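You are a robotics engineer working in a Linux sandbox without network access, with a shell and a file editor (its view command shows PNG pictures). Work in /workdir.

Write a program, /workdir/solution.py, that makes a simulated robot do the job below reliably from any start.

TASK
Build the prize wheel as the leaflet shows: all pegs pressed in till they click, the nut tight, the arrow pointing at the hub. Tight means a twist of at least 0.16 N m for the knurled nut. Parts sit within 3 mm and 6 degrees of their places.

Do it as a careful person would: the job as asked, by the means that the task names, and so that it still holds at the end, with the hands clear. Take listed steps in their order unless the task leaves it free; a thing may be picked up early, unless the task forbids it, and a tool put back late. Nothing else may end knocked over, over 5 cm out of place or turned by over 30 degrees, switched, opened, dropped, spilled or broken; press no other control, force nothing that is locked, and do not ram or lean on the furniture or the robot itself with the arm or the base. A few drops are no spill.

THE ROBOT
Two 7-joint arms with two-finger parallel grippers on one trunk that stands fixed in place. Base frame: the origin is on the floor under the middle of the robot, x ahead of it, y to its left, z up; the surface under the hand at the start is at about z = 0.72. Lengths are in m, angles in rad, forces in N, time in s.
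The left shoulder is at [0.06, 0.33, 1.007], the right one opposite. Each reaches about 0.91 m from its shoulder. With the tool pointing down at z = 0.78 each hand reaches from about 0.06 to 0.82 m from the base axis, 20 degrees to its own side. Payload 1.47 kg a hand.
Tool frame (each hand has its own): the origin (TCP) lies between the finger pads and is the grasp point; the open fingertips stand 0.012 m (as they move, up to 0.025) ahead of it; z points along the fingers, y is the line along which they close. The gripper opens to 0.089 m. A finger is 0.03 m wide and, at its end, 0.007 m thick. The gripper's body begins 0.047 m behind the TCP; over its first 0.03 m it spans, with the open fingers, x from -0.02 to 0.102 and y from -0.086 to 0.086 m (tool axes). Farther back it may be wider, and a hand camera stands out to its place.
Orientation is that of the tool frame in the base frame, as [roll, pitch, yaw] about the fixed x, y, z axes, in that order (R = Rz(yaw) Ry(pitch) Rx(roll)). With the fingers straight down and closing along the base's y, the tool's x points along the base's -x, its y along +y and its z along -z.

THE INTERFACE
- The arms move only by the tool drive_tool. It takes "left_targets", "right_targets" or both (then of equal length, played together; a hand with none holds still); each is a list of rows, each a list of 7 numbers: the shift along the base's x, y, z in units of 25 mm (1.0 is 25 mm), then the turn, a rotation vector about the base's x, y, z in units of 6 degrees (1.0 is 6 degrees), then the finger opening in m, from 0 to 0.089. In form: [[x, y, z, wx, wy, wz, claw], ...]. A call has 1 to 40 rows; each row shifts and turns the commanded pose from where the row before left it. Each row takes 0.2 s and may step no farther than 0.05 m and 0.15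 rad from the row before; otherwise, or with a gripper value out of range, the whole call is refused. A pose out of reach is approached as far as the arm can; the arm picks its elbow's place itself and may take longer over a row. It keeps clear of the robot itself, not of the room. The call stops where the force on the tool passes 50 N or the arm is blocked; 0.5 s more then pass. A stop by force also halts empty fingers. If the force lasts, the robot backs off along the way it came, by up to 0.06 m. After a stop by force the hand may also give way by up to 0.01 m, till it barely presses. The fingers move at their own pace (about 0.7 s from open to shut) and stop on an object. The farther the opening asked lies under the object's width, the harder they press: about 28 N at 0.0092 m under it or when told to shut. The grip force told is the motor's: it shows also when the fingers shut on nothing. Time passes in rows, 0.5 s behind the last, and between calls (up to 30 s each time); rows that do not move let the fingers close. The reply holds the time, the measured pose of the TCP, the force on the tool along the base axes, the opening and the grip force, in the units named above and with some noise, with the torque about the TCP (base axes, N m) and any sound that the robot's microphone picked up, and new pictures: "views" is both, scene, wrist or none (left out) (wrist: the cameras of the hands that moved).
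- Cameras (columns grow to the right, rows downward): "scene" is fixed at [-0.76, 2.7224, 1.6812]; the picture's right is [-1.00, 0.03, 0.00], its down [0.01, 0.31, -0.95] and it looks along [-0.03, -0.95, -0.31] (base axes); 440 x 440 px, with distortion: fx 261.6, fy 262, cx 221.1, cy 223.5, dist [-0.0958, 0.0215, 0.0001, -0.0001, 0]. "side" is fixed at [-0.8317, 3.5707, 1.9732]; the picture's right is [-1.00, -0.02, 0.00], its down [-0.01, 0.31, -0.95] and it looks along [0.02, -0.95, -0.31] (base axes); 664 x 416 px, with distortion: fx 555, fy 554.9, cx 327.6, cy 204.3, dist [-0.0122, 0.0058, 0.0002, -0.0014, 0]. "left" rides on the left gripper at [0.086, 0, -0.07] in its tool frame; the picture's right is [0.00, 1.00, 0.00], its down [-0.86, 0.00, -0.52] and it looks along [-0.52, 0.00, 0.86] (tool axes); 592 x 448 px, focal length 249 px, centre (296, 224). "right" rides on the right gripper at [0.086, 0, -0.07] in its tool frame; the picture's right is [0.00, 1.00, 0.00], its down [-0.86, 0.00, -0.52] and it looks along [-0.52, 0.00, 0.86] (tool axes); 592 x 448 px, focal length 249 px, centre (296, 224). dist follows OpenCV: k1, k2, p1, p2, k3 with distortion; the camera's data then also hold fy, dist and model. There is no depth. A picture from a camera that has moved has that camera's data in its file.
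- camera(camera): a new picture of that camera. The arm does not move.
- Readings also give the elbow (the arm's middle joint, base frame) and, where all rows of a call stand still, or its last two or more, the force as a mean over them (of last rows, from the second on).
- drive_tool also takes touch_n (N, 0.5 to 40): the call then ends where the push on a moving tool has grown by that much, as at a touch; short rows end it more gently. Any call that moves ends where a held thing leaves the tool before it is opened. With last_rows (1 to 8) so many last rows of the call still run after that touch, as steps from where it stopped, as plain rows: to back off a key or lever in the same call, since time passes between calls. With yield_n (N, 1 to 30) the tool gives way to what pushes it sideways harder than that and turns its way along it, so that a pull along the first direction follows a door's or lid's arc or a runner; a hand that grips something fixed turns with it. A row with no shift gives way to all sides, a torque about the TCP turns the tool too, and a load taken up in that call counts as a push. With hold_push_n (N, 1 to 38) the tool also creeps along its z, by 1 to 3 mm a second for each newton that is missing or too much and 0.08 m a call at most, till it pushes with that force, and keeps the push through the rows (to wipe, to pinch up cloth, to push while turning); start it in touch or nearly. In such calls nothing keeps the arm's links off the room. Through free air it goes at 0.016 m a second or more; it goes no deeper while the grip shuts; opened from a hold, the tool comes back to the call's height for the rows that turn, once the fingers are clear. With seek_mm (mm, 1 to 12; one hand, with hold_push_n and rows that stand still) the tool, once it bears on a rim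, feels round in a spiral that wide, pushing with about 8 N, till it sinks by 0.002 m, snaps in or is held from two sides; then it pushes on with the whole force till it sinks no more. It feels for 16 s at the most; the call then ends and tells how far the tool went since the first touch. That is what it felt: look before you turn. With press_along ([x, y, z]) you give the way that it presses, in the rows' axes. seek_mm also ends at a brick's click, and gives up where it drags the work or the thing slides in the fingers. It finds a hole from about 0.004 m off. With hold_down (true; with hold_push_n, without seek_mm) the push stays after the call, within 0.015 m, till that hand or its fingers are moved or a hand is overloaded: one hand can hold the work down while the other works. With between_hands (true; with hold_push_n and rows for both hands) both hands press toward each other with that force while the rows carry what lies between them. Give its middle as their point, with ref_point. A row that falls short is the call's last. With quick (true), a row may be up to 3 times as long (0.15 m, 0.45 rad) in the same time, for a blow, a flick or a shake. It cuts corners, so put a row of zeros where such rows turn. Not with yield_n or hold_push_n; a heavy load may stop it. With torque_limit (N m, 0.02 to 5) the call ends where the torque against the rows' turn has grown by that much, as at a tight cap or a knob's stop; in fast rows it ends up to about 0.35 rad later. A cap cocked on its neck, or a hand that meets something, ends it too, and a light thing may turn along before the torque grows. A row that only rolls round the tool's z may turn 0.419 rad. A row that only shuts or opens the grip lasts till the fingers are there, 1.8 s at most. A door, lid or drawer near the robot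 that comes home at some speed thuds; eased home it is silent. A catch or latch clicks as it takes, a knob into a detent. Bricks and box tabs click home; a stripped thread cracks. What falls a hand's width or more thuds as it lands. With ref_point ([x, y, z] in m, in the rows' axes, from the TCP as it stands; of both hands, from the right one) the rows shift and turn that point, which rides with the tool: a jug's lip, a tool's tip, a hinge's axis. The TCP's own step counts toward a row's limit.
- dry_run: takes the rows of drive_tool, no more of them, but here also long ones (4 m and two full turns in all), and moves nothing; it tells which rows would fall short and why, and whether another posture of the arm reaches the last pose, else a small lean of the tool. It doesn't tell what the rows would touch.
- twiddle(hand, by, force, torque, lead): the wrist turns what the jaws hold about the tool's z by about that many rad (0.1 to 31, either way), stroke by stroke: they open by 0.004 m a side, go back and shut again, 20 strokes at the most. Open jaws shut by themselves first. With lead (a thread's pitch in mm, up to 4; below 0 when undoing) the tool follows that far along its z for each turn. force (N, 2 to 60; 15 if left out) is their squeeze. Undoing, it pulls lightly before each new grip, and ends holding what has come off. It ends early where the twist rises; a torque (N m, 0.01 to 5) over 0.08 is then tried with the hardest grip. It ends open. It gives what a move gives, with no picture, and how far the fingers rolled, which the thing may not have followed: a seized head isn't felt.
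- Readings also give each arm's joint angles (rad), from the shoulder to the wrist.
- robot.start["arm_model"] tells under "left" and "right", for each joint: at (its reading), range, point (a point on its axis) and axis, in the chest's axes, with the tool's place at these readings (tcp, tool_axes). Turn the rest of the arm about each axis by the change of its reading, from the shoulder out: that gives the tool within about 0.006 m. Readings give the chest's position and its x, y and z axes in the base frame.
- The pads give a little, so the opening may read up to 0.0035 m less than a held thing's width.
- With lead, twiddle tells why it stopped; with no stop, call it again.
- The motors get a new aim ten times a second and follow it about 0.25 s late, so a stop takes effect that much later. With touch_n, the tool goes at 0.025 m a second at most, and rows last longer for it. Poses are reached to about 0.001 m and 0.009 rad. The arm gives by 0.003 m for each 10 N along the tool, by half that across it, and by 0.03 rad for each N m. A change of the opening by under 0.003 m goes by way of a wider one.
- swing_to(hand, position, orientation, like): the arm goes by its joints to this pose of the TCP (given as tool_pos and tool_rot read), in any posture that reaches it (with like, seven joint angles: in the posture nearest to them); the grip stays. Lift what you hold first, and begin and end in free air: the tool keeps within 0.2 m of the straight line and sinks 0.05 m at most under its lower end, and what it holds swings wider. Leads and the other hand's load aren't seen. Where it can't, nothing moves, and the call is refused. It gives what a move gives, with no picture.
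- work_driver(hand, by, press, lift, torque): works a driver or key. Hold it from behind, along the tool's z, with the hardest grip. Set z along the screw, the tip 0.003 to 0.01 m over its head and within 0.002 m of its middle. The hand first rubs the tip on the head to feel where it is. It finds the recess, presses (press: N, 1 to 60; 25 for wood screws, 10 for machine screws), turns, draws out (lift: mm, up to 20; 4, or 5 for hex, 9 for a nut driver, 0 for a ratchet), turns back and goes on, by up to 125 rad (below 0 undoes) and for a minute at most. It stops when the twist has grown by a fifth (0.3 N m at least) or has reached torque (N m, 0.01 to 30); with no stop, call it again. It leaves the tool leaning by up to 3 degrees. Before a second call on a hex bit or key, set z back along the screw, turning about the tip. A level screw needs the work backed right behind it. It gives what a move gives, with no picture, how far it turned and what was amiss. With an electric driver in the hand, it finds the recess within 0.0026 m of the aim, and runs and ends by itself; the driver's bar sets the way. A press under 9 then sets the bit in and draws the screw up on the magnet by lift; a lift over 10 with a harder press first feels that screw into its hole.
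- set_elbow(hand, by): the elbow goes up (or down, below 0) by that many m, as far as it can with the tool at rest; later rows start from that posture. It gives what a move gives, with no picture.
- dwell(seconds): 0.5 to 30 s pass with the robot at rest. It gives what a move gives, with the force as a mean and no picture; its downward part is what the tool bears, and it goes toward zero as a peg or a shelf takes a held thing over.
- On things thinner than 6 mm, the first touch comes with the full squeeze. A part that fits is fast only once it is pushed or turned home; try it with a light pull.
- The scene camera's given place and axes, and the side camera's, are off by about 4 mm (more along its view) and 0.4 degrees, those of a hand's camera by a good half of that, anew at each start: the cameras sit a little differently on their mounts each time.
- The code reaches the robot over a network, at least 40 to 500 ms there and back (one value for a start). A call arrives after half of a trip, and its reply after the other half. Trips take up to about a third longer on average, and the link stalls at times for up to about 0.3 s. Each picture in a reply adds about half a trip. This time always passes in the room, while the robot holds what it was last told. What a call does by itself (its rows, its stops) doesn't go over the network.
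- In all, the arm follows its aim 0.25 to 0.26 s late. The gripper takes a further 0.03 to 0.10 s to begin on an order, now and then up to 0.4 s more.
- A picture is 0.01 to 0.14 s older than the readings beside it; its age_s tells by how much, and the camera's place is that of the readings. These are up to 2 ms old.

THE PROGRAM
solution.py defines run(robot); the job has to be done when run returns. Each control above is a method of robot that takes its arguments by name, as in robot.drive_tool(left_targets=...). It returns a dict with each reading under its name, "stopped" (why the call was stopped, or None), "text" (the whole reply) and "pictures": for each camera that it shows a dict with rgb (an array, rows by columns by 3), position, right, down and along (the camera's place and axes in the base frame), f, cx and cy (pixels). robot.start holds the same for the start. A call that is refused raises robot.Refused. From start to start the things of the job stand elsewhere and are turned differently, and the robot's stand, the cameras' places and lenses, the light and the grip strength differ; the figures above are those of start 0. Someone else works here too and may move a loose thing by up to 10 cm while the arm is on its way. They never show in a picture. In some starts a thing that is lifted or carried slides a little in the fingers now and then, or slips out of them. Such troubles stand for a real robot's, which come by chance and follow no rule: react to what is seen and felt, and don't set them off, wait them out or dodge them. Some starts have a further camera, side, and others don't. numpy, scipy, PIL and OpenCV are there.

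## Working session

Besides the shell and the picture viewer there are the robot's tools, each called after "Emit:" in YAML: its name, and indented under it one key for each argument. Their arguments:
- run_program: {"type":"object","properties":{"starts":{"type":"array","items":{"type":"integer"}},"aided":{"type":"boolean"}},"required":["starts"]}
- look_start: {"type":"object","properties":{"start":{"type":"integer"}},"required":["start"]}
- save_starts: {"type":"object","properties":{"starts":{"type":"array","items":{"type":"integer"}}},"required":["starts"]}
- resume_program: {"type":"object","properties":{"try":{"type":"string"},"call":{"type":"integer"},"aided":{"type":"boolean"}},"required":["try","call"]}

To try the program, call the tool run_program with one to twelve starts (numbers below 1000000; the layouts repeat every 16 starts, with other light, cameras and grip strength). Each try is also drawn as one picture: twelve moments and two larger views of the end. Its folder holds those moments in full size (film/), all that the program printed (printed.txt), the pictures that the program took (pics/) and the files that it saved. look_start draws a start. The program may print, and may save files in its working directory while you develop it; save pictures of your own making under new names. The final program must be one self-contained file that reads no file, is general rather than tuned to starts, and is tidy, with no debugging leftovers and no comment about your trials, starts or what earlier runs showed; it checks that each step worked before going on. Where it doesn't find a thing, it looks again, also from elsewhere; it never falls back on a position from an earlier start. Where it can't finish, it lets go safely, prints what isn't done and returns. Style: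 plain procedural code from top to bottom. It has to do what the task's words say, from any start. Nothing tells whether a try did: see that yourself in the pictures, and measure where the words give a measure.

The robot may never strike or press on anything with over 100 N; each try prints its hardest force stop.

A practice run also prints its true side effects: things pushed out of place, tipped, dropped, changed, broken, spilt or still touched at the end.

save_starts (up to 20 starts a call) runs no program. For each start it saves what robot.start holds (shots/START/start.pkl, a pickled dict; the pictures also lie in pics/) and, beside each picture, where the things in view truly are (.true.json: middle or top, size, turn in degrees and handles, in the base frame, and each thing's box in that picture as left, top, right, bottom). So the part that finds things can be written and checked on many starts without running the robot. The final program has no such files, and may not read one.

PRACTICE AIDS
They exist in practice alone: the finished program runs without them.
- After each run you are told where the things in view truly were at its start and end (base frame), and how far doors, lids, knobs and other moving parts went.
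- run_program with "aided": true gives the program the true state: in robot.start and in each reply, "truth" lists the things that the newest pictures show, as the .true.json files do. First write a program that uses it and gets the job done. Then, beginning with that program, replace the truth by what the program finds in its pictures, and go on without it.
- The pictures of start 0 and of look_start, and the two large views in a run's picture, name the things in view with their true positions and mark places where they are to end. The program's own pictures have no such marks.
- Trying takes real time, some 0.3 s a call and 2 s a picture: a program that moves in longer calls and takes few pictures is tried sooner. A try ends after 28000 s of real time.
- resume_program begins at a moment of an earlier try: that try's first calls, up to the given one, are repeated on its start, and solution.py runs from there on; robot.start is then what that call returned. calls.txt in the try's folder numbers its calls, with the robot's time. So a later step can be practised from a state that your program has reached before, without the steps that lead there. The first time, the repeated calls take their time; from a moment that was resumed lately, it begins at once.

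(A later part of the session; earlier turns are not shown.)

Emit:
run_program:
  starts: [4,5,7,11,12,18,38,42]
  aided: true

```text
start 4: the program ran to its end; ended at 30 s after 19 calls; force stops 0; side effects: none; picture: runs/008_start4/film.png
truly, at the start (base frame, m): brass bush middle [0.653, 0.283, 0.738], turned 140.0 degrees; numbered wheel middle [0.492, 0.409, 0.748], turned 33.0 degrees; pointer post middle [0.49, -0.14, 0.769], turned -90.0 degrees; arrow pointer middle [0.7, -0.216, 0.739], turned -22.0 degrees; wheel peg middle [0.427, -0.019, 0.738], turned 95.0 degrees; wheel peg middle [0.54, -0.028, 0.75], turned -123.0 degrees; wheel peg middle [0.61, 0.005, 0.75], turned 88.0 degrees; wheel peg middle [0.699, 0.004, 0.75], turned 159.0 degrees; wheel peg middle [0.428, -0.065, 0.732], turned -20.0 degrees; wheel peg middle [0.509, -0.047, 0.75], turned -73.0 degrees; wheel peg middle [0.566, -0.099, 0.75], turned -146.0 degrees; wheel peg middle [0.65, -0.109, 0.75], turned -149.0 degrees; knurled nut middle [0.586, -0.174, 0.739], turned -47.0 degrees; prize wheel base middle [0.588, 0.14, 0.771], turned -90.0 degrees; brown job board middle [0.61, 0.14, 0.732], turned -90.0 degrees
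truly, at the end (base frame, m): brass bush middle [0.653, 0.283, 0.738], turned 140.0 degrees; numbered wheel middle [0.492, 0.409, 0.748], turned 33.0 degrees; pointer post middle [0.49, -0.14, 0.769], turned -90.0 degrees; arrow pointer middle [0.7, -0.216, 0.739], turned -22.0 degrees; wheel peg middle [0.427, -0.019, 0.738], turned 95.0 degrees; wheel peg middle [0.54, -0.028, 0.75], turned -123.0 degrees; wheel peg middle [0.61, 0.005, 0.75], turned 88.0 degrees; wheel peg middle [0.699, 0.004, 0.75], turned 159.0 degrees; wheel peg middle [0.428, -0.065, 0.732], turned -20.0 degrees; wheel peg middle [0.509, -0.047, 0.75], turned -73.0 degrees; wheel peg middle [0.566, -0.099, 0.75], turned -146.0 degrees; wheel peg middle [0.65, -0.109, 0.75], turned -149.0 degrees; knurled nut middle [0.586, -0.174, 0.739], turned -47.0 degrees; prize wheel base middle [0.588, 0.14, 0.771], turned -90.0 degrees; brown job board middle [0.61, 0.14, 0.732], turned -90.0 degrees; prize wheel leaflet middle [0.909, 0.175, 0.853], turned -93.0 degrees
swing 2.3 [-0.241, 0.002, -0.129, 2.002, 0.0, 1.143, -2.288] [ 0.      0.     -0.0002] []
swing 2.5 [0.614, 0.257, 0.017, 1.808, -0.096, 1.044, -1.939] [ 0.0003  0.0003 -0.0006] []
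right 6.3 [-0.001  -0.0007  0.0008] [0.614, 0.25, 0.016, 1.815, -0.096, 1.044, -1.939] []
right 9.4 [-0.0009 -0.0001 -0.0014] [0.538, 0.291, -0.098, 1.859, 0.337, 0.731, -0.827] []
right 12.5 [0.0026 0.0001 0.0014] [0.998, 0.387, -0.529, 1.756, -0.147, 0.876, 1.127] []
right 15.5 [-0.0023  0.001  -0.0003] [1.021, 0.178, -0.674, 1.969, 0.197, 0.97, 2.349] []
right 18.5 [ 0.0045 -0.0011  0.0023] [0.661, 0.087, -1.098, 1.948, 0.084, 1.161, 0.574] []
left 20.4 [ 0.0022 -0.0001  0.0003] [-0.005, -0.07, 0.089, 2.22, -0.054, 0.915, -2.501] []
left 23.4 [-0.0021 -0.0004  0.0002] [-0.089, 0.133, 0.0, 2.028, 0.421, 0.876, -1.391] []
left 26.5 [ 0.0003 -0.0002  0.0009] [0.115, 0.08, -0.11, 2.136, -0.281, 0.641, 0.733] []
left 29.5 [ 0.0011  0.0003 -0.0008] [0.024, 0.073, -0.223, 2.047, 0.117, 1.0, 1.836] []
LEAF 0.61 0.14 [{'name': 'prize wheel leaflet', 'centre': [0.909, 0.175, 0.853], 'size': [0.42, 0.193, 0.265], 'yaw': -93.0, 'tilt': 0, 'foot_top_z': [0.72, 0.985]}]

start 5: the program ran to its end; ended at 25 s after 19 calls; force stops 0; side effects: none; picture: runs/008_start5/film.png
truly, at the start (base frame, m): brass bush middle [0.694, 0.275, 0.738], turned 93.0 degrees; numbered wheel middle [0.498, 0.404, 0.748], turned -167.0 degrees; pointer post middle [0.49, -0.14, 0.769], turned -90.0 degrees; arrow pointer middle [0.656, -0.215, 0.739], turned 33.0 degrees; wheel peg middle [0.415, 0.038, 0.738], turned -165.0 degrees; wheel peg middle [0.548, -0.028, 0.75], turned 87.0 degrees; wheel peg middle [0.585, -0.015, 0.75], turned -90.0 degrees; wheel peg middle [0.688, -0.038, 0.75], turned 38.0 degrees; wheel peg middle [0.421, -0.081, 0.726], turned -88.0 degrees; wheel peg middle [0.549, -0.09, 0.75], turned -126.0 degrees; wheel peg middle [0.598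, -0.082, 0.75], turned -68.0 degrees; wheel peg middle [0.628, -0.1, 0.75], turned -75.0 degrees; knurled nut middle [0.57, -0.14, 0.739], turned -90.0 degrees; prize wheel base middle [0.588, 0.14, 0.771], turned -90.0 degrees; brown job board middle [0.61, 0.14, 0.732], turned -90.0 degrees
truly, at the end (base frame, m): brass bush middle [0.694, 0.275, 0.738], turned 93.0 degrees; numbered wheel middle [0.498, 0.404, 0.748], turned -167.0 degrees; pointer post middle [0.49, -0.14, 0.769], turned -90.0 degrees; arrow pointer middle [0.656, -0.215, 0.739], turned 33.0 degrees; wheel peg middle [0.415, 0.038, 0.738], turned -165.0 degrees; wheel peg middle [0.548, -0.028, 0.75], turned 87.0 degrees; wheel peg middle [0.585, -0.015, 0.75], turned -90.0 degrees; wheel peg middle [0.688, -0.038, 0.75], turned 38.0 degrees; wheel peg middle [0.421, -0.081, 0.726], turned -88.0 degrees; wheel peg middle [0.549, -0.09, 0.75], turned -126.0 degrees; wheel peg middle [0.598, -0.082, 0.75], turned -68.0 degrees; wheel peg middle [0.628, -0.1, 0.75], turned -75.0 degrees; knurled nut middle [0.57, -0.14, 0.739], turned -90.0 degrees; prize wheel base middle [0.588, 0.14, 0.771], turned -90.0 degrees; brown job board middle [0.61, 0.14, 0.732], turned -90.0 degrees
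swing 2.8 [-0.225, -0.003, -0.143, 2.009, -0.002, 1.134, -2.285] [-0.0004  0.     -0.0003] []
swing 2.0 [0.614, 0.258, 0.017, 1.806, -0.101, 1.047, -1.936] [ 0.      0.0007 -0.0005] []
right 6.0 [-0.0006 -0.0003  0.0003] [0.613, 0.246, 0.017, 1.82, -0.098, 1.035, -1.939] []
right 8.5 [0.0011 0.0001 0.0003] [0.532, 0.291, -0.094, 1.857, 0.347, 0.726, -0.829] []
right 10.9 [-0.0003  0.0002  0.0002] [1.0, 0.38, -0.527, 1.766, -0.148, 0.873, 1.126] []
right 13.4 [-0.0003 -0.0006  0.0012] [1.012, 0.178, -0.67, 1.963, 0.199, 0.974, 2.34] []
right 15.6 [ 0.0002 -0.0016 -0.004 ] [0.693, 0.068, -1.127, 1.979, 0.068, 1.134, 0.586] []
left 17.4 [ 0.      0.0016 -0.002 ] [0.007, -0.072, 0.073, 2.227, -0.056, 0.915, -2.508] []
left 19.9 [ 0.     -0.0016  0.003 ] [-0.072, 0.134, -0.014, 2.019, 0.415, 0.881, -1.379] []
left 22.3 [ 0.0002  0.0005 -0.0006] [0.131, 0.08, -0.126, 2.147, -0.293, 0.627, 0.737] []
left 24.8 [0.0004 0.0005 0.0006] [0.037, 0.068, -0.239, 2.051, 0.124, 1.002, 1.834] []
LEAF 0.61 0.14 [{'name': 'prize wheel leaflet', 'centre': [0.9, 0.018, 0.853], 'size': [0.42, 0.193, 0.265], 'yaw': -87.0, 'tilt': 0, 'foot_top_z': [0.72, 0.985]}]

start 7: the program ran to its end; ended at 32 s after 19 calls; force stops 0; side effects: none; picture: runs/008_start7/film.png
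truly, at the start (base frame, m): brass bush middle [0.432, -0.054, 0.733], turned 155.0 degrees; numbered wheel middle [0.519, 0.255, 0.748], turned -179.0 degrees; pointer post middle [0.49, -0.29, 0.769], turned -90.0 degrees; arrow pointer middle [0.618, -0.379, 0.739], turned 94.0 degrees; wheel peg middle [0.461, -0.197, 0.75], turned 103.0 degrees; wheel peg middle [0.53, -0.165, 0.75], turned -90.0 degrees; wheel peg middle [0.622, -0.131, 0.75], turned -5.0 degrees; wheel peg middle [0.654, -0.136, 0.75], turned 50.0 degrees; wheel peg middle [0.444, -0.255, 0.75], turned -176.0 degrees; wheel peg middle [0.5, -0.226, 0.75], turned 84.0 degrees; wheel peg middle [0.585, -0.22, 0.75], turned -90.0 degrees; wheel peg middle [0.667, -0.217, 0.75], turned -134.0 degrees; knurled nut middle [0.594, -0.279, 0.739], turned -33.0 degrees; prize wheel base middle [0.587, -0.01, 0.771], turned -90.0 degrees; brown job board middle [0.61, -0.01, 0.732], turned -90.0 degrees
truly, at the end (base frame, m): brass bush middle [0.432, -0.054, 0.733], turned 155.0 degrees; numbered wheel middle [0.519, 0.255, 0.748], turned -179.0 degrees; pointer post middle [0.49, -0.29, 0.769], turned -90.0 degrees; arrow pointer middle [0.618, -0.379, 0.739], turned 94.0 degrees; wheel peg middle [0.461, -0.197, 0.75], turned 103.0 degrees; wheel peg middle [0.53, -0.165, 0.75], turned -90.0 degrees; wheel peg middle [0.622, -0.131, 0.75], turned -5.0 degrees; wheel peg middle [0.654, -0.136, 0.75], turned 50.0 degrees; wheel peg middle [0.444, -0.255, 0.75], turned -176.0 degrees; wheel peg middle [0.5, -0.226, 0.75], turned 84.0 degrees; wheel peg middle [0.585, -0.22, 0.75], turned -90.0 degrees; wheel peg middle [0.667, -0.217, 0.75], turned -134.0 degrees; knurled nut middle [0.594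, -0.279, 0.739], turned -33.0 degrees; prize wheel base middle [0.587, -0.01, 0.771], turned -90.0 degrees; brown job board middle [0.61, -0.01, 0.732], turned -90.0 degrees
swing 2.7 [-0.009, -0.002, -0.358, 2.004, 0.002, 1.14, -2.286] [ 0.0003 -0.0011  0.0003] []
swing 2.1 [0.442, 0.021, -0.075, 2.112, -0.084, 0.955, -2.203] [-0.0001  0.0005  0.0002] []
right 6.3 [ 0.0007 -0.0002  0.0001] [0.44, 0.026, -0.079, 2.107, -0.075, 0.958, -2.213] []
right 9.5 [ 0.0008 -0.0025 -0.0004] [0.33, 0.155, -0.164, 2.019, 0.414, 0.787, -1.147] []
right 12.6 [-0.0005  0.0025  0.0005] [0.599, 0.148, -0.335, 2.046, -0.304, 0.73, 0.998] []
right 15.6 [-0.0014 -0.001  -0.0008] [0.501, 0.035, -0.428, 2.101, 0.11, 0.958, 2.11] []
right 18.6 [-0.0003 -0.0007 -0.0032] [0.225, 0.03, -0.641, 1.986, 0.016, 1.127, 0.625] []
left 21.6 [ 0.001   0.0035 -0.0058] [0.354, 0.051, 0.045, 2.094, -0.091, 0.944, -2.168] []
left 24.7 [-0.0012 -0.0008  0.0068] [0.262, 0.148, -0.047, 2.012, 0.379, 0.775, -1.073] []
left 27.7 [ 0.0016 -0.0004 -0.0016] [0.531, 0.171, -0.234, 2.018, -0.318, 0.74, 1.04] []
left 30.8 [-0.0016 -0.0006  0.    ] [0.447, 0.042, -0.328, 2.089, 0.103, 0.963, 2.155] []
LEAF 0.61 -0.01 [{'name': 'prize wheel leaflet', 'centre': [0.922, -0.045, 0.853], 'size': [0.42, 0.193, 0.265], 'yaw': -97.0, 'tilt': 0, 'foot_top_z': [0.72, 0.985]}]

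start 11: the program ran to its end; ended at 31 s after 19 calls; force stops 0; side effects: none; picture: runs/008_start11/film.png
truly, at the start (base frame, m): brass bush middle [0.471, 0.062, 0.726], turned -145.0 degrees; numbered wheel middle [0.569, 0.339, 0.748], turned 93.0 degrees; pointer post middle [0.54, -0.19, 0.769], turned -90.0 degrees; arrow pointer middle [0.741, -0.079, 0.739], turned -26.0 degrees; wheel peg middle [0.525, -0.065, 0.75], turned -90.0 degrees; wheel peg middle [0.595, -0.05, 0.75], turned 127.0 degrees; wheel peg middle [0.635, -0.065, 0.75], turned -90.0 degrees; wheel peg middle [0.69, -0.065, 0.75], turned -90.0 degrees; wheel peg middle [0.542, -0.139, 0.75], turned 58.0 degrees; wheel peg middle [0.581, -0.148, 0.75], turned 89.0 degrees; wheel peg middle [0.67, -0.162, 0.75], turned 19.0 degrees; wheel peg middle [0.69, -0.12, 0.75], turned -90.0 degrees; knurled nut middle [0.62, -0.19, 0.739], turned -90.0 degrees; prize wheel base middle [0.638, 0.09, 0.771], turned -90.0 degrees; brown job board middle [0.66, 0.09, 0.732], turned -90.0 degrees
truly, at the end (base frame, m): brass bush middle [0.471, 0.062, 0.726], turned -145.0 degrees; numbered wheel middle [0.569, 0.339, 0.748], turned 93.0 degrees; pointer post middle [0.54, -0.19, 0.769], turned -90.0 degrees; arrow pointer middle [0.741, -0.079, 0.739], turned -26.0 degrees; wheel peg middle [0.635, -0.065, 0.75], turned -90.0 degrees; wheel peg middle [0.69, -0.065, 0.75], turned -90.0 degrees; wheel peg middle [0.67, -0.162, 0.75], turned 19.0 degrees; wheel peg middle [0.69, -0.12, 0.75], turned -90.0 degrees; knurled nut middle [0.62, -0.19, 0.739], turned -90.0 degrees; prize wheel base middle [0.638, 0.09, 0.771], turned -90.0 degrees; brown job board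 middle [0.66, 0.09, 0.732], turned -90.0 degrees
swing 2.1 [-0.239, 0.0, -0.131, 2.002, 0.0, 1.14, -2.288] [-0.0002  0.      0.0001] []
swing 2.9 [0.541, 0.304, -0.044, 1.744, -0.068, 1.049, -2.089] [0.0002 0.0001 0.0005] []
right 6.5 [ 0.0001  0.0002 -0.0011] [0.541, 0.305, -0.044, 1.744, -0.068, 1.047, -2.08] []
right 9.6 [-0.0001  0.0003  0.001 ] [0.459, 0.384, -0.152, 1.716, 0.396, 0.819, -0.962] []
right 12.7 [-0.     -0.0002  0.0001] [0.955, 0.476, -0.642, 1.686, 0.012, 0.843, 0.913] []
right 15.7 [-0.0007  0.0001 -0.0012] [1.012, 0.368, -0.864, 1.806, 0.4, 1.068, 2.094] []
right 18.6 [ 0.0029 -0.0007  0.0008] [0.618, 0.065, -1.047, 1.962, 0.061, 1.147, 0.592] []
left 20.9 [-0.0029 -0.0036  0.0014] [0.047, 0.099, 0.143, 2.018, -0.087, 0.96, -2.379] []
left 23.9 [ 0.0021  0.0031 -0.0003] [-0.019, 0.293, 0.028, 1.824, 0.377, 0.88, -1.265] []
left 27.0 [ 0.0014 -0.0006 -0.0006] [0.391, 0.262, -0.309, 1.916, -0.195, 0.7, 0.764] []
left 30.1 [-0.0002  0.0006 -0.0005] [0.337, 0.218, -0.452, 1.887, 0.202, 1.028, 1.89] []
LEAF 0.66 0.09 [{'name': 'prize wheel leaflet', 'centre': [0.952, 0.081, 0.853], 'size': [0.42, 0.193, 0.265], 'yaw': -86.0, 'tilt': 0, 'foot_top_z': [0.72, 0.985]}]

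start 12: the program ran to its end; ended at 29 s after 19 calls; force stops 0; side effects: none; picture: runs/008_start12/film.png
truly, at the start (base frame, m): numbered wheel middle [0.508, 0.422, 0.748], turned 103.0 degrees; pointer post middle [0.49, -0.14, 0.769], turned -90.0 degrees; arrow pointer middle [0.707, -0.248, 0.739], turned 2.0 degrees; wheel peg middle [0.445, -0.035, 0.75], turned 153.0 degrees; wheel peg middle [0.53, -0.015, 0.75], turned -90.0 degrees; wheel peg middle [0.596, -0.041, 0.75], turned -145.0 degrees; wheel peg middle [0.617, -0.005, 0.75], turned 46.0 degrees; wheel peg middle [0.475, -0.07, 0.75], turned -90.0 degrees; wheel peg middle [0.53, -0.07, 0.75], turned -90.0 degrees; wheel peg middle [0.585, -0.07, 0.75], turned -90.0 degrees; wheel peg middle [0.64, -0.07, 0.75], turned -90.0 degrees; knurled nut middle [0.57, -0.14, 0.739], turned -90.0 degrees; prize wheel base middle [0.588, 0.14, 0.771], turned -90.0 degrees; brown job board middle [0.61, 0.14, 0.732], turned -90.0 degrees; scrap tray middle [0.635, -0.215, 0.546], turned -90.0 degrees
truly, at the end (base frame, m): brass bush middle [0.748, 0.359, 0.738], turned 85.0 degrees; numbered wheel middle [0.508, 0.422, 0.748], turned 103.0 degrees; pointer post middle [0.49, -0.14, 0.769], turned -90.0 degrees; arrow pointer middle [0.707, -0.248, 0.739], turned 2.0 degrees; wheel peg middle [0.445, -0.035, 0.75], turned 153.0 degrees; wheel peg middle [0.596, -0.041, 0.75], turned -145.0 degrees; wheel peg middle [0.617, -0.005, 0.75], turned 46.0 degrees; wheel peg middle [0.585, -0.07, 0.75], turned -90.0 degrees; wheel peg middle [0.64, -0.07, 0.75], turned -90.0 degrees; knurled nut middle [0.57, -0.14, 0.739], turned -90.0 degrees; prize wheel base middle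 [0.588, 0.14, 0.771], turned -90.0 degrees; brown job board middle [0.61, 0.14, 0.732], turned -90.0 degrees; brown mailer right front ear middle [0.556, 0.453, 0.521], turned to -0.0 degrees (shut 90.0, open 0.0); prize wheel leaflet middle [0.925, 0.204, 0.853], turned -98.0 degrees
truly, parts that move: brown mailer right front ear turns from 90 (shut) to 0 (open) degrees: -0 at the start, -0 to -0 on the way, -0 at the end
swing 2.1 [-0.311, 0.003, -0.059, 2.002, 0.0, 1.141, -2.288] [ 0.0001  0.0004 -0.0004] []
swing 2.3 [0.593, 0.255, 0.04, 1.81, -0.106, 1.044, -1.936] [-0.0001  0.0001 -0.0002] []
right 5.8 [-0.0001  0.0001 -0.0001] [0.592, 0.255, 0.042, 1.81, -0.105, 1.044, -1.936] []
right 8.8 [-0.0003 -0.0003 -0.0002] [0.52, 0.29, -0.077, 1.861, 0.323, 0.726, -0.808] []
right 11.8 [ 0.0007  0.0006 -0.0001] [0.984, 0.375, -0.508, 1.772, -0.164, 0.86, 1.141] []
right 14.8 [-0.0002 -0.0005 -0.0004] [0.986, 0.183, -0.646, 1.957, 0.201, 0.981, 2.339] []
right 17.9 [ 0.0001 -0.0001 -0.0005] [0.7, 0.059, -1.129, 1.974, 0.063, 1.145, 0.593] []
left 19.8 [ 0.     -0.0005 -0.0004] [-0.072, -0.077, 0.154, 2.231, -0.047, 0.911, -2.506] []
left 22.7 [-0.0005  0.0009  0.0007] [-0.147, 0.133, 0.059, 2.026, 0.407, 0.869, -1.386] []
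left 25.7 [ 0.0002 -0.0003  0.0004] [0.063, 0.08, -0.058, 2.138, -0.288, 0.641, 0.742] []
left 28.7 [-0.0003 -0.0001 -0.0006] [-0.023, 0.061, -0.171, 2.061, 0.103, 0.99, 1.841] []
LEAF 0.61 0.14 [{'name': 'prize wheel leaflet', 'centre': [0.925, 0.204, 0.853], 'size': [0.42, 0.193, 0.265], 'yaw': -98.0, 'tilt': 0, 'foot_top_z': [0.72, 0.985]}]

start 18: the program ran to its end; ended at 28 s after 19 calls; force stops 0; side effects: none; picture: runs/008_start18/film.png
truly, at the start (base frame, m): brass bush middle [0.683, 0.373, 0.738], turned -33.0 degrees; numbered wheel middle [0.513, 0.349, 0.748], turned -77.0 degrees; pointer post middle [0.49, -0.19, 0.769], turned -90.0 degrees; arrow pointer middle [0.666, -0.284, 0.743], turned -166.0 degrees; wheel peg middle [0.473, -0.05, 0.75], turned 134.0 degrees; wheel peg middle [0.547, -0.089, 0.75], turned -64.0 degrees; wheel peg middle [0.585, -0.065, 0.75], turned -90.0 degrees; wheel peg middle [0.629, -0.084, 0.75], turned 47.0 degrees; wheel peg middle [0.463, -0.133, 0.75], turned 6.0 degrees; wheel peg middle [0.508, -0.126, 0.75], turned -85.0 degrees; wheel peg middle [0.585, -0.12, 0.75], turned -90.0 degrees; wheel peg middle [0.693, -0.136, 0.75], turned 81.0 degrees; knurled nut middle [0.555, -0.173, 0.739], turned 155.0 degrees; prize wheel base middle [0.588, 0.09, 0.771], turned -90.0 degrees; brown job board middle [0.61, 0.09, 0.732], turned -90.0 degrees
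truly, at the end (base frame, m): brass bush middle [0.683, 0.373, 0.738], turned -33.0 degrees; numbered wheel middle [0.513, 0.349, 0.748], turned -77.0 degrees; pointer post middle [0.49, -0.19, 0.769], turned -90.0 degrees; arrow pointer middle [0.666, -0.284, 0.743], turned -166.0 degrees; wheel peg middle [0.473, -0.05, 0.75], turned 134.0 degrees; wheel peg middle [0.547, -0.089, 0.75], turned -64.0 degrees; wheel peg middle [0.585, -0.065, 0.75], turned -90.0 degrees; wheel peg middle [0.629, -0.084, 0.75], turned 47.0 degrees; wheel peg middle [0.463, -0.133, 0.75], turned 6.0 degrees; wheel peg middle [0.508, -0.126, 0.75], turned -85.0 degrees; wheel peg middle [0.585, -0.12, 0.75], turned -90.0 degrees; wheel peg middle [0.693, -0.136, 0.75], turned 81.0 degrees; knurled nut middle [0.555, -0.173, 0.739], turned 155.0 degrees; prize wheel base middle [0.588, 0.09, 0.771], turned -90.0 degrees; brown job board middle [0.61, 0.09, 0.732], turned -90.0 degrees; prize wheel leaflet middle [0.909, 0.161, 0.853], turned -88.0 degrees
swing 2.9 [-0.175, 0.002, -0.194, 2.002, 0.002, 1.143, -2.292] [-0.0002 -0.0004 -0.0002] []
swing 2.8 [0.37, 0.166, 0.192, 1.934, -0.131, 1.005, -1.99] [-0.0002 -0.     -0.0006] []
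right 7.0 [-0.0001 -0.0002 -0.0001] [0.37, 0.166, 0.188, 1.934, -0.129, 1.005, -1.991] []
right 9.6 [ 0.0006 -0.0004 -0.0005] [0.297, 0.23, 0.072, 1.937, 0.311, 0.723, -0.894] []
right 12.2 [-0.0008  0.0018  0.0021] [0.672, 0.26, -0.232, 1.881, -0.314, 0.831, 1.168] []
right 14.8 [ 0.0028 -0.0011 -0.0008] [0.609, 0.112, -0.342, 2.012, 0.122, 0.967, 2.3] []
right 17.2 [ 0.0011  0.0008 -0.0028] [0.222, 0.031, -0.637, 1.983, 0.026, 1.131, 0.621] []
left 19.9 [ 0.0032  0.0007 -0.0003] [0.108, -0.045, 0.086, 2.192, -0.072, 0.923, -2.382] []
left 22.5 [-0.0025  0.0002  0.0021] [0.019, 0.119, -0.005, 2.049, 0.408, 0.833, -1.286] []
left 25.3 [-0.001   0.0004 -0.0011] [0.223, 0.089, -0.119, 2.129, -0.319, 0.66, 0.86] []
left 27.9 [0.0008 0.0006 0.0011] [0.127, 0.045, -0.222, 2.079, 0.11, 0.986, 1.941] []
LEAF 0.61 0.09 [{'name': 'prize wheel leaflet', 'centre': [0.909, 0.161, 0.853], 'size': [0.42, 0.193, 0.265], 'yaw': -88.0, 'tilt': 0, 'foot_top_z': [0.72, 0.985]}]

start 38: the program ran to its end; ended at 29 s after 19 calls; force stops 0; side effects: none; picture: runs/008_start38/film.png
truly, at the start (base frame, m): brass bush middle [0.676, 0.088, 0.738], turned 35.0 degrees; numbered wheel middle [0.55, 0.175, 0.748], turned -90.0 degrees; pointer post middle [0.49, -0.34, 0.769], turned -90.0 degrees; arrow pointer middle [0.611, -0.392, 0.739], turned -164.0 degrees; wheel peg middle [0.418, -0.229, 0.738], turned 114.0 degrees; wheel peg middle [0.555, -0.191, 0.75], turned -134.0 degrees; wheel peg middle [0.586, -0.185, 0.75], turned -5.0 degrees; wheel peg middle [0.669, -0.228, 0.75], turned 27.0 degrees; wheel peg middle [0.515, -0.285, 0.75], turned -123.0 degrees; wheel peg middle [0.542, -0.257, 0.75], turned 89.0 degrees; wheel peg middle [0.603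, -0.29, 0.75], turned -2.0 degrees; wheel peg middle [0.658, -0.266, 0.75], turned 11.0 degrees; knurled nut middle [0.546, -0.337, 0.739], turned -48.0 degrees; prize wheel base middle [0.587, -0.06, 0.771], turned -90.0 degrees; brown job board middle [0.61, -0.06, 0.732], turned -90.0 degrees
truly, at the end (base frame, m): brass bush middle [0.676, 0.088, 0.738], turned 35.0 degrees; numbered wheel middle [0.55, 0.175, 0.748], turned -90.0 degrees; pointer post middle [0.49, -0.34, 0.769], turned -90.0 degrees; arrow pointer middle [0.611, -0.392, 0.739], turned -164.0 degrees; wheel peg middle [0.418, -0.229, 0.738], turned 114.0 degrees; wheel peg middle [0.555, -0.191, 0.75], turned -134.0 degrees; wheel peg middle [0.586, -0.185, 0.75], turned -5.0 degrees; wheel peg middle [0.669, -0.228, 0.75], turned 27.0 degrees; wheel peg middle [0.515, -0.285, 0.75], turned -123.0 degrees; wheel peg middle [0.542, -0.257, 0.75], turned 89.0 degrees; wheel peg middle [0.603, -0.29, 0.75], turned -2.0 degrees; wheel peg middle [0.658, -0.266, 0.75], turned 11.0 degrees; knurled nut middle [0.546, -0.337, 0.739], turned -48.0 degrees; prize wheel base middle [0.587, -0.06, 0.771], turned -90.0 degrees; brown job board middle [0.61, -0.06, 0.732], turned -90.0 degrees; brown mailer right front ear middle [0.556, 0.254, 0.521], turned to -0.0 degrees (shut 90.0, open 0.0)
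truly, parts that move: brown mailer right front ear turns from 90 (shut) to 0 (open) degrees: -0 at the start, -0 to -0 on the way, -0 at the end
swing 2.5 [-0.077, -0.002, -0.288, 2.005, -0.003, 1.138, -2.285] [ 0.0001 -0.001  -0.0001] []
swing 6.3 [0.082, -0.026, 0.176, 2.168, -0.065, 0.942, -2.321] [-0.0002 -0.0002 -0.0002] []
right 10.0 [-0.0005 -0.     -0.0004] [0.084, -0.033, 0.178, 2.178, -0.075, 0.93, -2.313] []
right 12.3 [ 0.0008 -0.0002  0.0003] [0.0, 0.134, 0.079, 2.039, 0.386, 0.806, -1.22] []
right 14.6 [0.0003 0.0008 0.0004] [0.23, 0.106, -0.059, 2.096, -0.347, 0.695, 0.935] []
right 16.9 [-0.0002 -0.0008  0.0008] [0.134, 0.033, -0.166, 2.093, 0.103, 0.976, 2.012] []
right 18.9 [0.0001 0.0019 0.0003] [-0.065, 0.024, -0.342, 1.976, 0.009, 1.145, 0.634] []
left 21.8 [-0.0005  0.0009  0.0016] [0.34, 0.113, 0.161, 1.995, -0.108, 0.991, -2.058] []
left 24.1 [ 0.0001 -0.0003 -0.0019] [0.262, 0.202, 0.052, 1.976, 0.337, 0.73, -0.965] []
left 26.5 [-0.0001  0.      0.0002] [0.602, 0.222, -0.213, 1.936, -0.321, 0.801, 1.126] []
left 28.8 [-0.0001  0.0008  0.0007] [0.531, 0.072, -0.316, 2.056, 0.108, 0.956, 2.251] []
LEAF 0.61 -0.06 [{'name': 'prize wheel leaflet', 'centre': [0.931, -0.055, 0.853], 'size': [0.42, 0.193, 0.265], 'yaw': -86.0, 'tilt': 0, 'foot_top_z': [0.72, 0.985]}]

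start 42: the program ran to its end; ended at 26 s after 19 calls; force stops 0; side effects: none; picture: runs/008_start42/film.png
truly, at the start (base frame, m): brass bush middle [0.695, 0.223, 0.738], turned 78.0 degrees; numbered wheel middle [0.491, 0.24, 0.748], turned -141.0 degrees; pointer post middle [0.49, -0.29, 0.769], turned -90.0 degrees; arrow pointer middle [0.646, -0.417, 0.734], turned -15.0 degrees; wheel peg middle [0.471, -0.135, 0.75], turned -69.0 degrees; wheel peg middle [0.504, -0.171, 0.75], turned -177.0 degrees; wheel peg middle [0.567, -0.144, 0.75], turned 8.0 degrees; wheel peg middle [0.643, -0.141, 0.75], turned -36.0 degrees; wheel peg middle [0.433, -0.218, 0.738], turned 124.0 degrees; wheel peg middle [0.535, -0.243, 0.75], turned 106.0 degrees; wheel peg middle [0.582, -0.188, 0.75], turned 115.0 degrees; wheel peg middle [0.671, -0.214, 0.75], turned -54.0 degrees; knurled nut middle [0.57, -0.29, 0.739], turned -90.0 degrees; prize wheel base middle [0.587, -0.01, 0.771], turned -90.0 degrees; brown job board middle [0.61, -0.01, 0.732], turned -90.0 degrees
truly, at the end (base frame, m): brass bush middle [0.695, 0.223, 0.738], turned 78.0 degrees; numbered wheel middle [0.491, 0.24, 0.748], turned -141.0 degrees; pointer post middle [0.49, -0.29, 0.769], turned -90.0 degrees; arrow pointer middle [0.646, -0.417, 0.734], turned -15.0 degrees; wheel peg middle [0.471, -0.135, 0.75], turned -69.0 degrees; wheel peg middle [0.504, -0.171, 0.75], turned -177.0 degrees; wheel peg middle [0.567, -0.144, 0.75], turned 8.0 degrees; wheel peg middle [0.643, -0.141, 0.75], turned -36.0 degrees; wheel peg middle [0.433, -0.218, 0.738], turned 124.0 degrees; wheel peg middle [0.535, -0.243, 0.75], turned 106.0 degrees; wheel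 peg middle [0.582, -0.188, 0.75], turned 115.0 degrees; wheel peg middle [0.671, -0.214, 0.75], turned -54.0 degrees; knurled nut middle [0.57, -0.29, 0.739], turned -90.0 degrees; prize wheel base middle [0.587, -0.01, 0.771], turned -90.0 degrees; brown job board middle [0.61, -0.01, 0.732], turned -90.0 degrees; brown mailer right front ear middle [0.556, 0.303, 0.521], turned to -0.0 degrees (shut 90.0, open 0.0)
truly, parts that move: brown mailer right front ear turns from 90 (shut) to 0 (open) degrees: -0 at the start, -0 to -0 on the way, -0 at the end
swing 2.6 [0.089, -0.003, -0.457, 2.005, 0.002, 1.136, -2.29] [ 0.0004 -0.001   0.0001] []
swing 2.3 [0.515, 0.023, -0.148, 2.11, -0.086, 0.958, -2.201] [-0.0003 -0.0001 -0.0002] []
right 6.2 [ 0.0006  0.0004 -0.0001] [0.515, 0.026, -0.152, 2.105, -0.073, 0.96, -2.213] []
right 8.6 [-0.0005 -0.0002 -0.    ] [0.396, 0.15, -0.229, 2.032, 0.435, 0.777, -1.162] []
right 11.1 [-0.0009  0.0006 -0.0005] [0.665, 0.154, -0.407, 2.047, -0.283, 0.728, 0.988] []
right 13.6 [ 0.0005 -0.0011 -0.0004] [0.565, 0.044, -0.497, 2.091, 0.122, 0.963, 2.094] []
right 15.6 [-0.0012  0.     -0.0019] [0.29, 0.023, -0.703, 1.99, 0.017, 1.127, 0.634] []
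left 18.4 [ 0.0004  0.0015 -0.0026] [0.443, 0.051, -0.042, 2.084, -0.082, 0.96, -2.168] []
left 20.9 [-0.0012 -0.0007  0.0036] [0.339, 0.157, -0.129, 2.011, 0.401, 0.78, -1.1] []
left 23.4 [ 0.0002  0.0004 -0.0012] [0.614, 0.171, -0.321, 2.021, -0.295, 0.744, 1.03] []
left 25.8 [-0.0004  0.0002 -0.0005] [0.531, 0.049, -0.415, 2.084, 0.112, 0.963, 2.147] []
LEAF 0.61 -0.01 [{'name': 'prize wheel leaflet', 'centre': [0.897, -0.057, 0.853], 'size': [0.42, 0.193, 0.265], 'yaw': -88.0, 'tilt': 0, 'foot_top_z': [0.72, 0.985]}]
```

```bash
cd /workdir; ls -ld --time-style=full-iso runs/*/printed.txt | tail -8 | cut -c30-; grep -h LEAF runs/*/printed.txt | cut -c1-220
```

```text
3 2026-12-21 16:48:11.047881036 +0000 runs/008_start11/printed.txt
9 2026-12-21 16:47:20.931881036 +0000 runs/008_start12/printed.txt
5 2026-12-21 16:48:09.471881036 +0000 runs/008_start18/printed.txt
2 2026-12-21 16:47:23.379881036 +0000 runs/008_start38/printed.txt
5 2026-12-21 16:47:25.807881036 +0000 runs/008_start4/printed.txt
2 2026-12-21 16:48:07.435881036 +0000 runs/008_start42/printed.txt
7 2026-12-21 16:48:04.699881036 +0000 runs/008_start5/printed.txt
4 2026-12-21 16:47:26.263881036 +0000 runs/008_start7/printed.txt
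LEAF 0.66 0.09 [{'name': 'prize wheel leaflet', 'centre': [0.952, 0.081, 0.853], 'size': [0.42, 0.193, 0.265], 'yaw': -86.0, 'tilt': 0, 'foot_top_z': [0.72, 0.985]}]
LEAF 0.61 0.14 [{'name': 'prize wheel leaflet', 'centre': [0.925, 0.204, 0.853], 'size': [0.42, 0.193, 0.265], 'yaw': -98.0, 'tilt': 0, 'foot_top_z': [0.72, 0.985]}]
LEAF 0.61 0.09 [{'name': 'prize wheel leaflet', 'centre': [0.909, 0.161, 0.853], 'size': [0.42, 0.193, 0.265], 'yaw': -88.0, 'tilt': 0, 'foot_top_z': [0.72, 0.985]}]
LEAF 0.61 -0.06 [{'name': 'prize wheel leaflet', 'centre': [0.931, -0.055, 0.853], 'size': [0.42, 0.193, 0.265], 'yaw': -86.0, 'tilt': 0, 'foot_top_z': [0.72, 0.985]}]
LEAF 0.61 0.14 [{'name': 'prize wheel leaflet', 'centre': [0.909, 0.175, 0.853], 'size': [0.42, 0.193, 0.265], 'yaw': -93.0, 'tilt': 0, 'foot_top_z': [0.72, 0.985]}]
LEAF 0.61 -0.01 [{'name': 'prize wheel leaflet', 'centre': [0.897, -0.057, 0.853], 'size': [0.42, 0.193, 0.265], 'yaw': -88.0, 'tilt': 0, 'foot_top_z': [0.72, 0.985]}]
LEAF 0.61 0.14 [{'name': 'prize wheel leaflet', 'centre': [0.9, 0.018, 0.853], 'size': [0.42, 0.193, 0.265], 'yaw': -87.0, 'tilt': 0, 'foot_top_z': [0.72, 0.985]}]
LEAF 0.61 -0.01 [{'name': 'prize wheel leaflet', 'centre': [0.922, -0.045, 0.853], 'size': [0.42, 0.193, 0.265], 'yaw': -97.0, 'tilt': 0, 'foot_top_z': [0.72, 0.985]}]
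```

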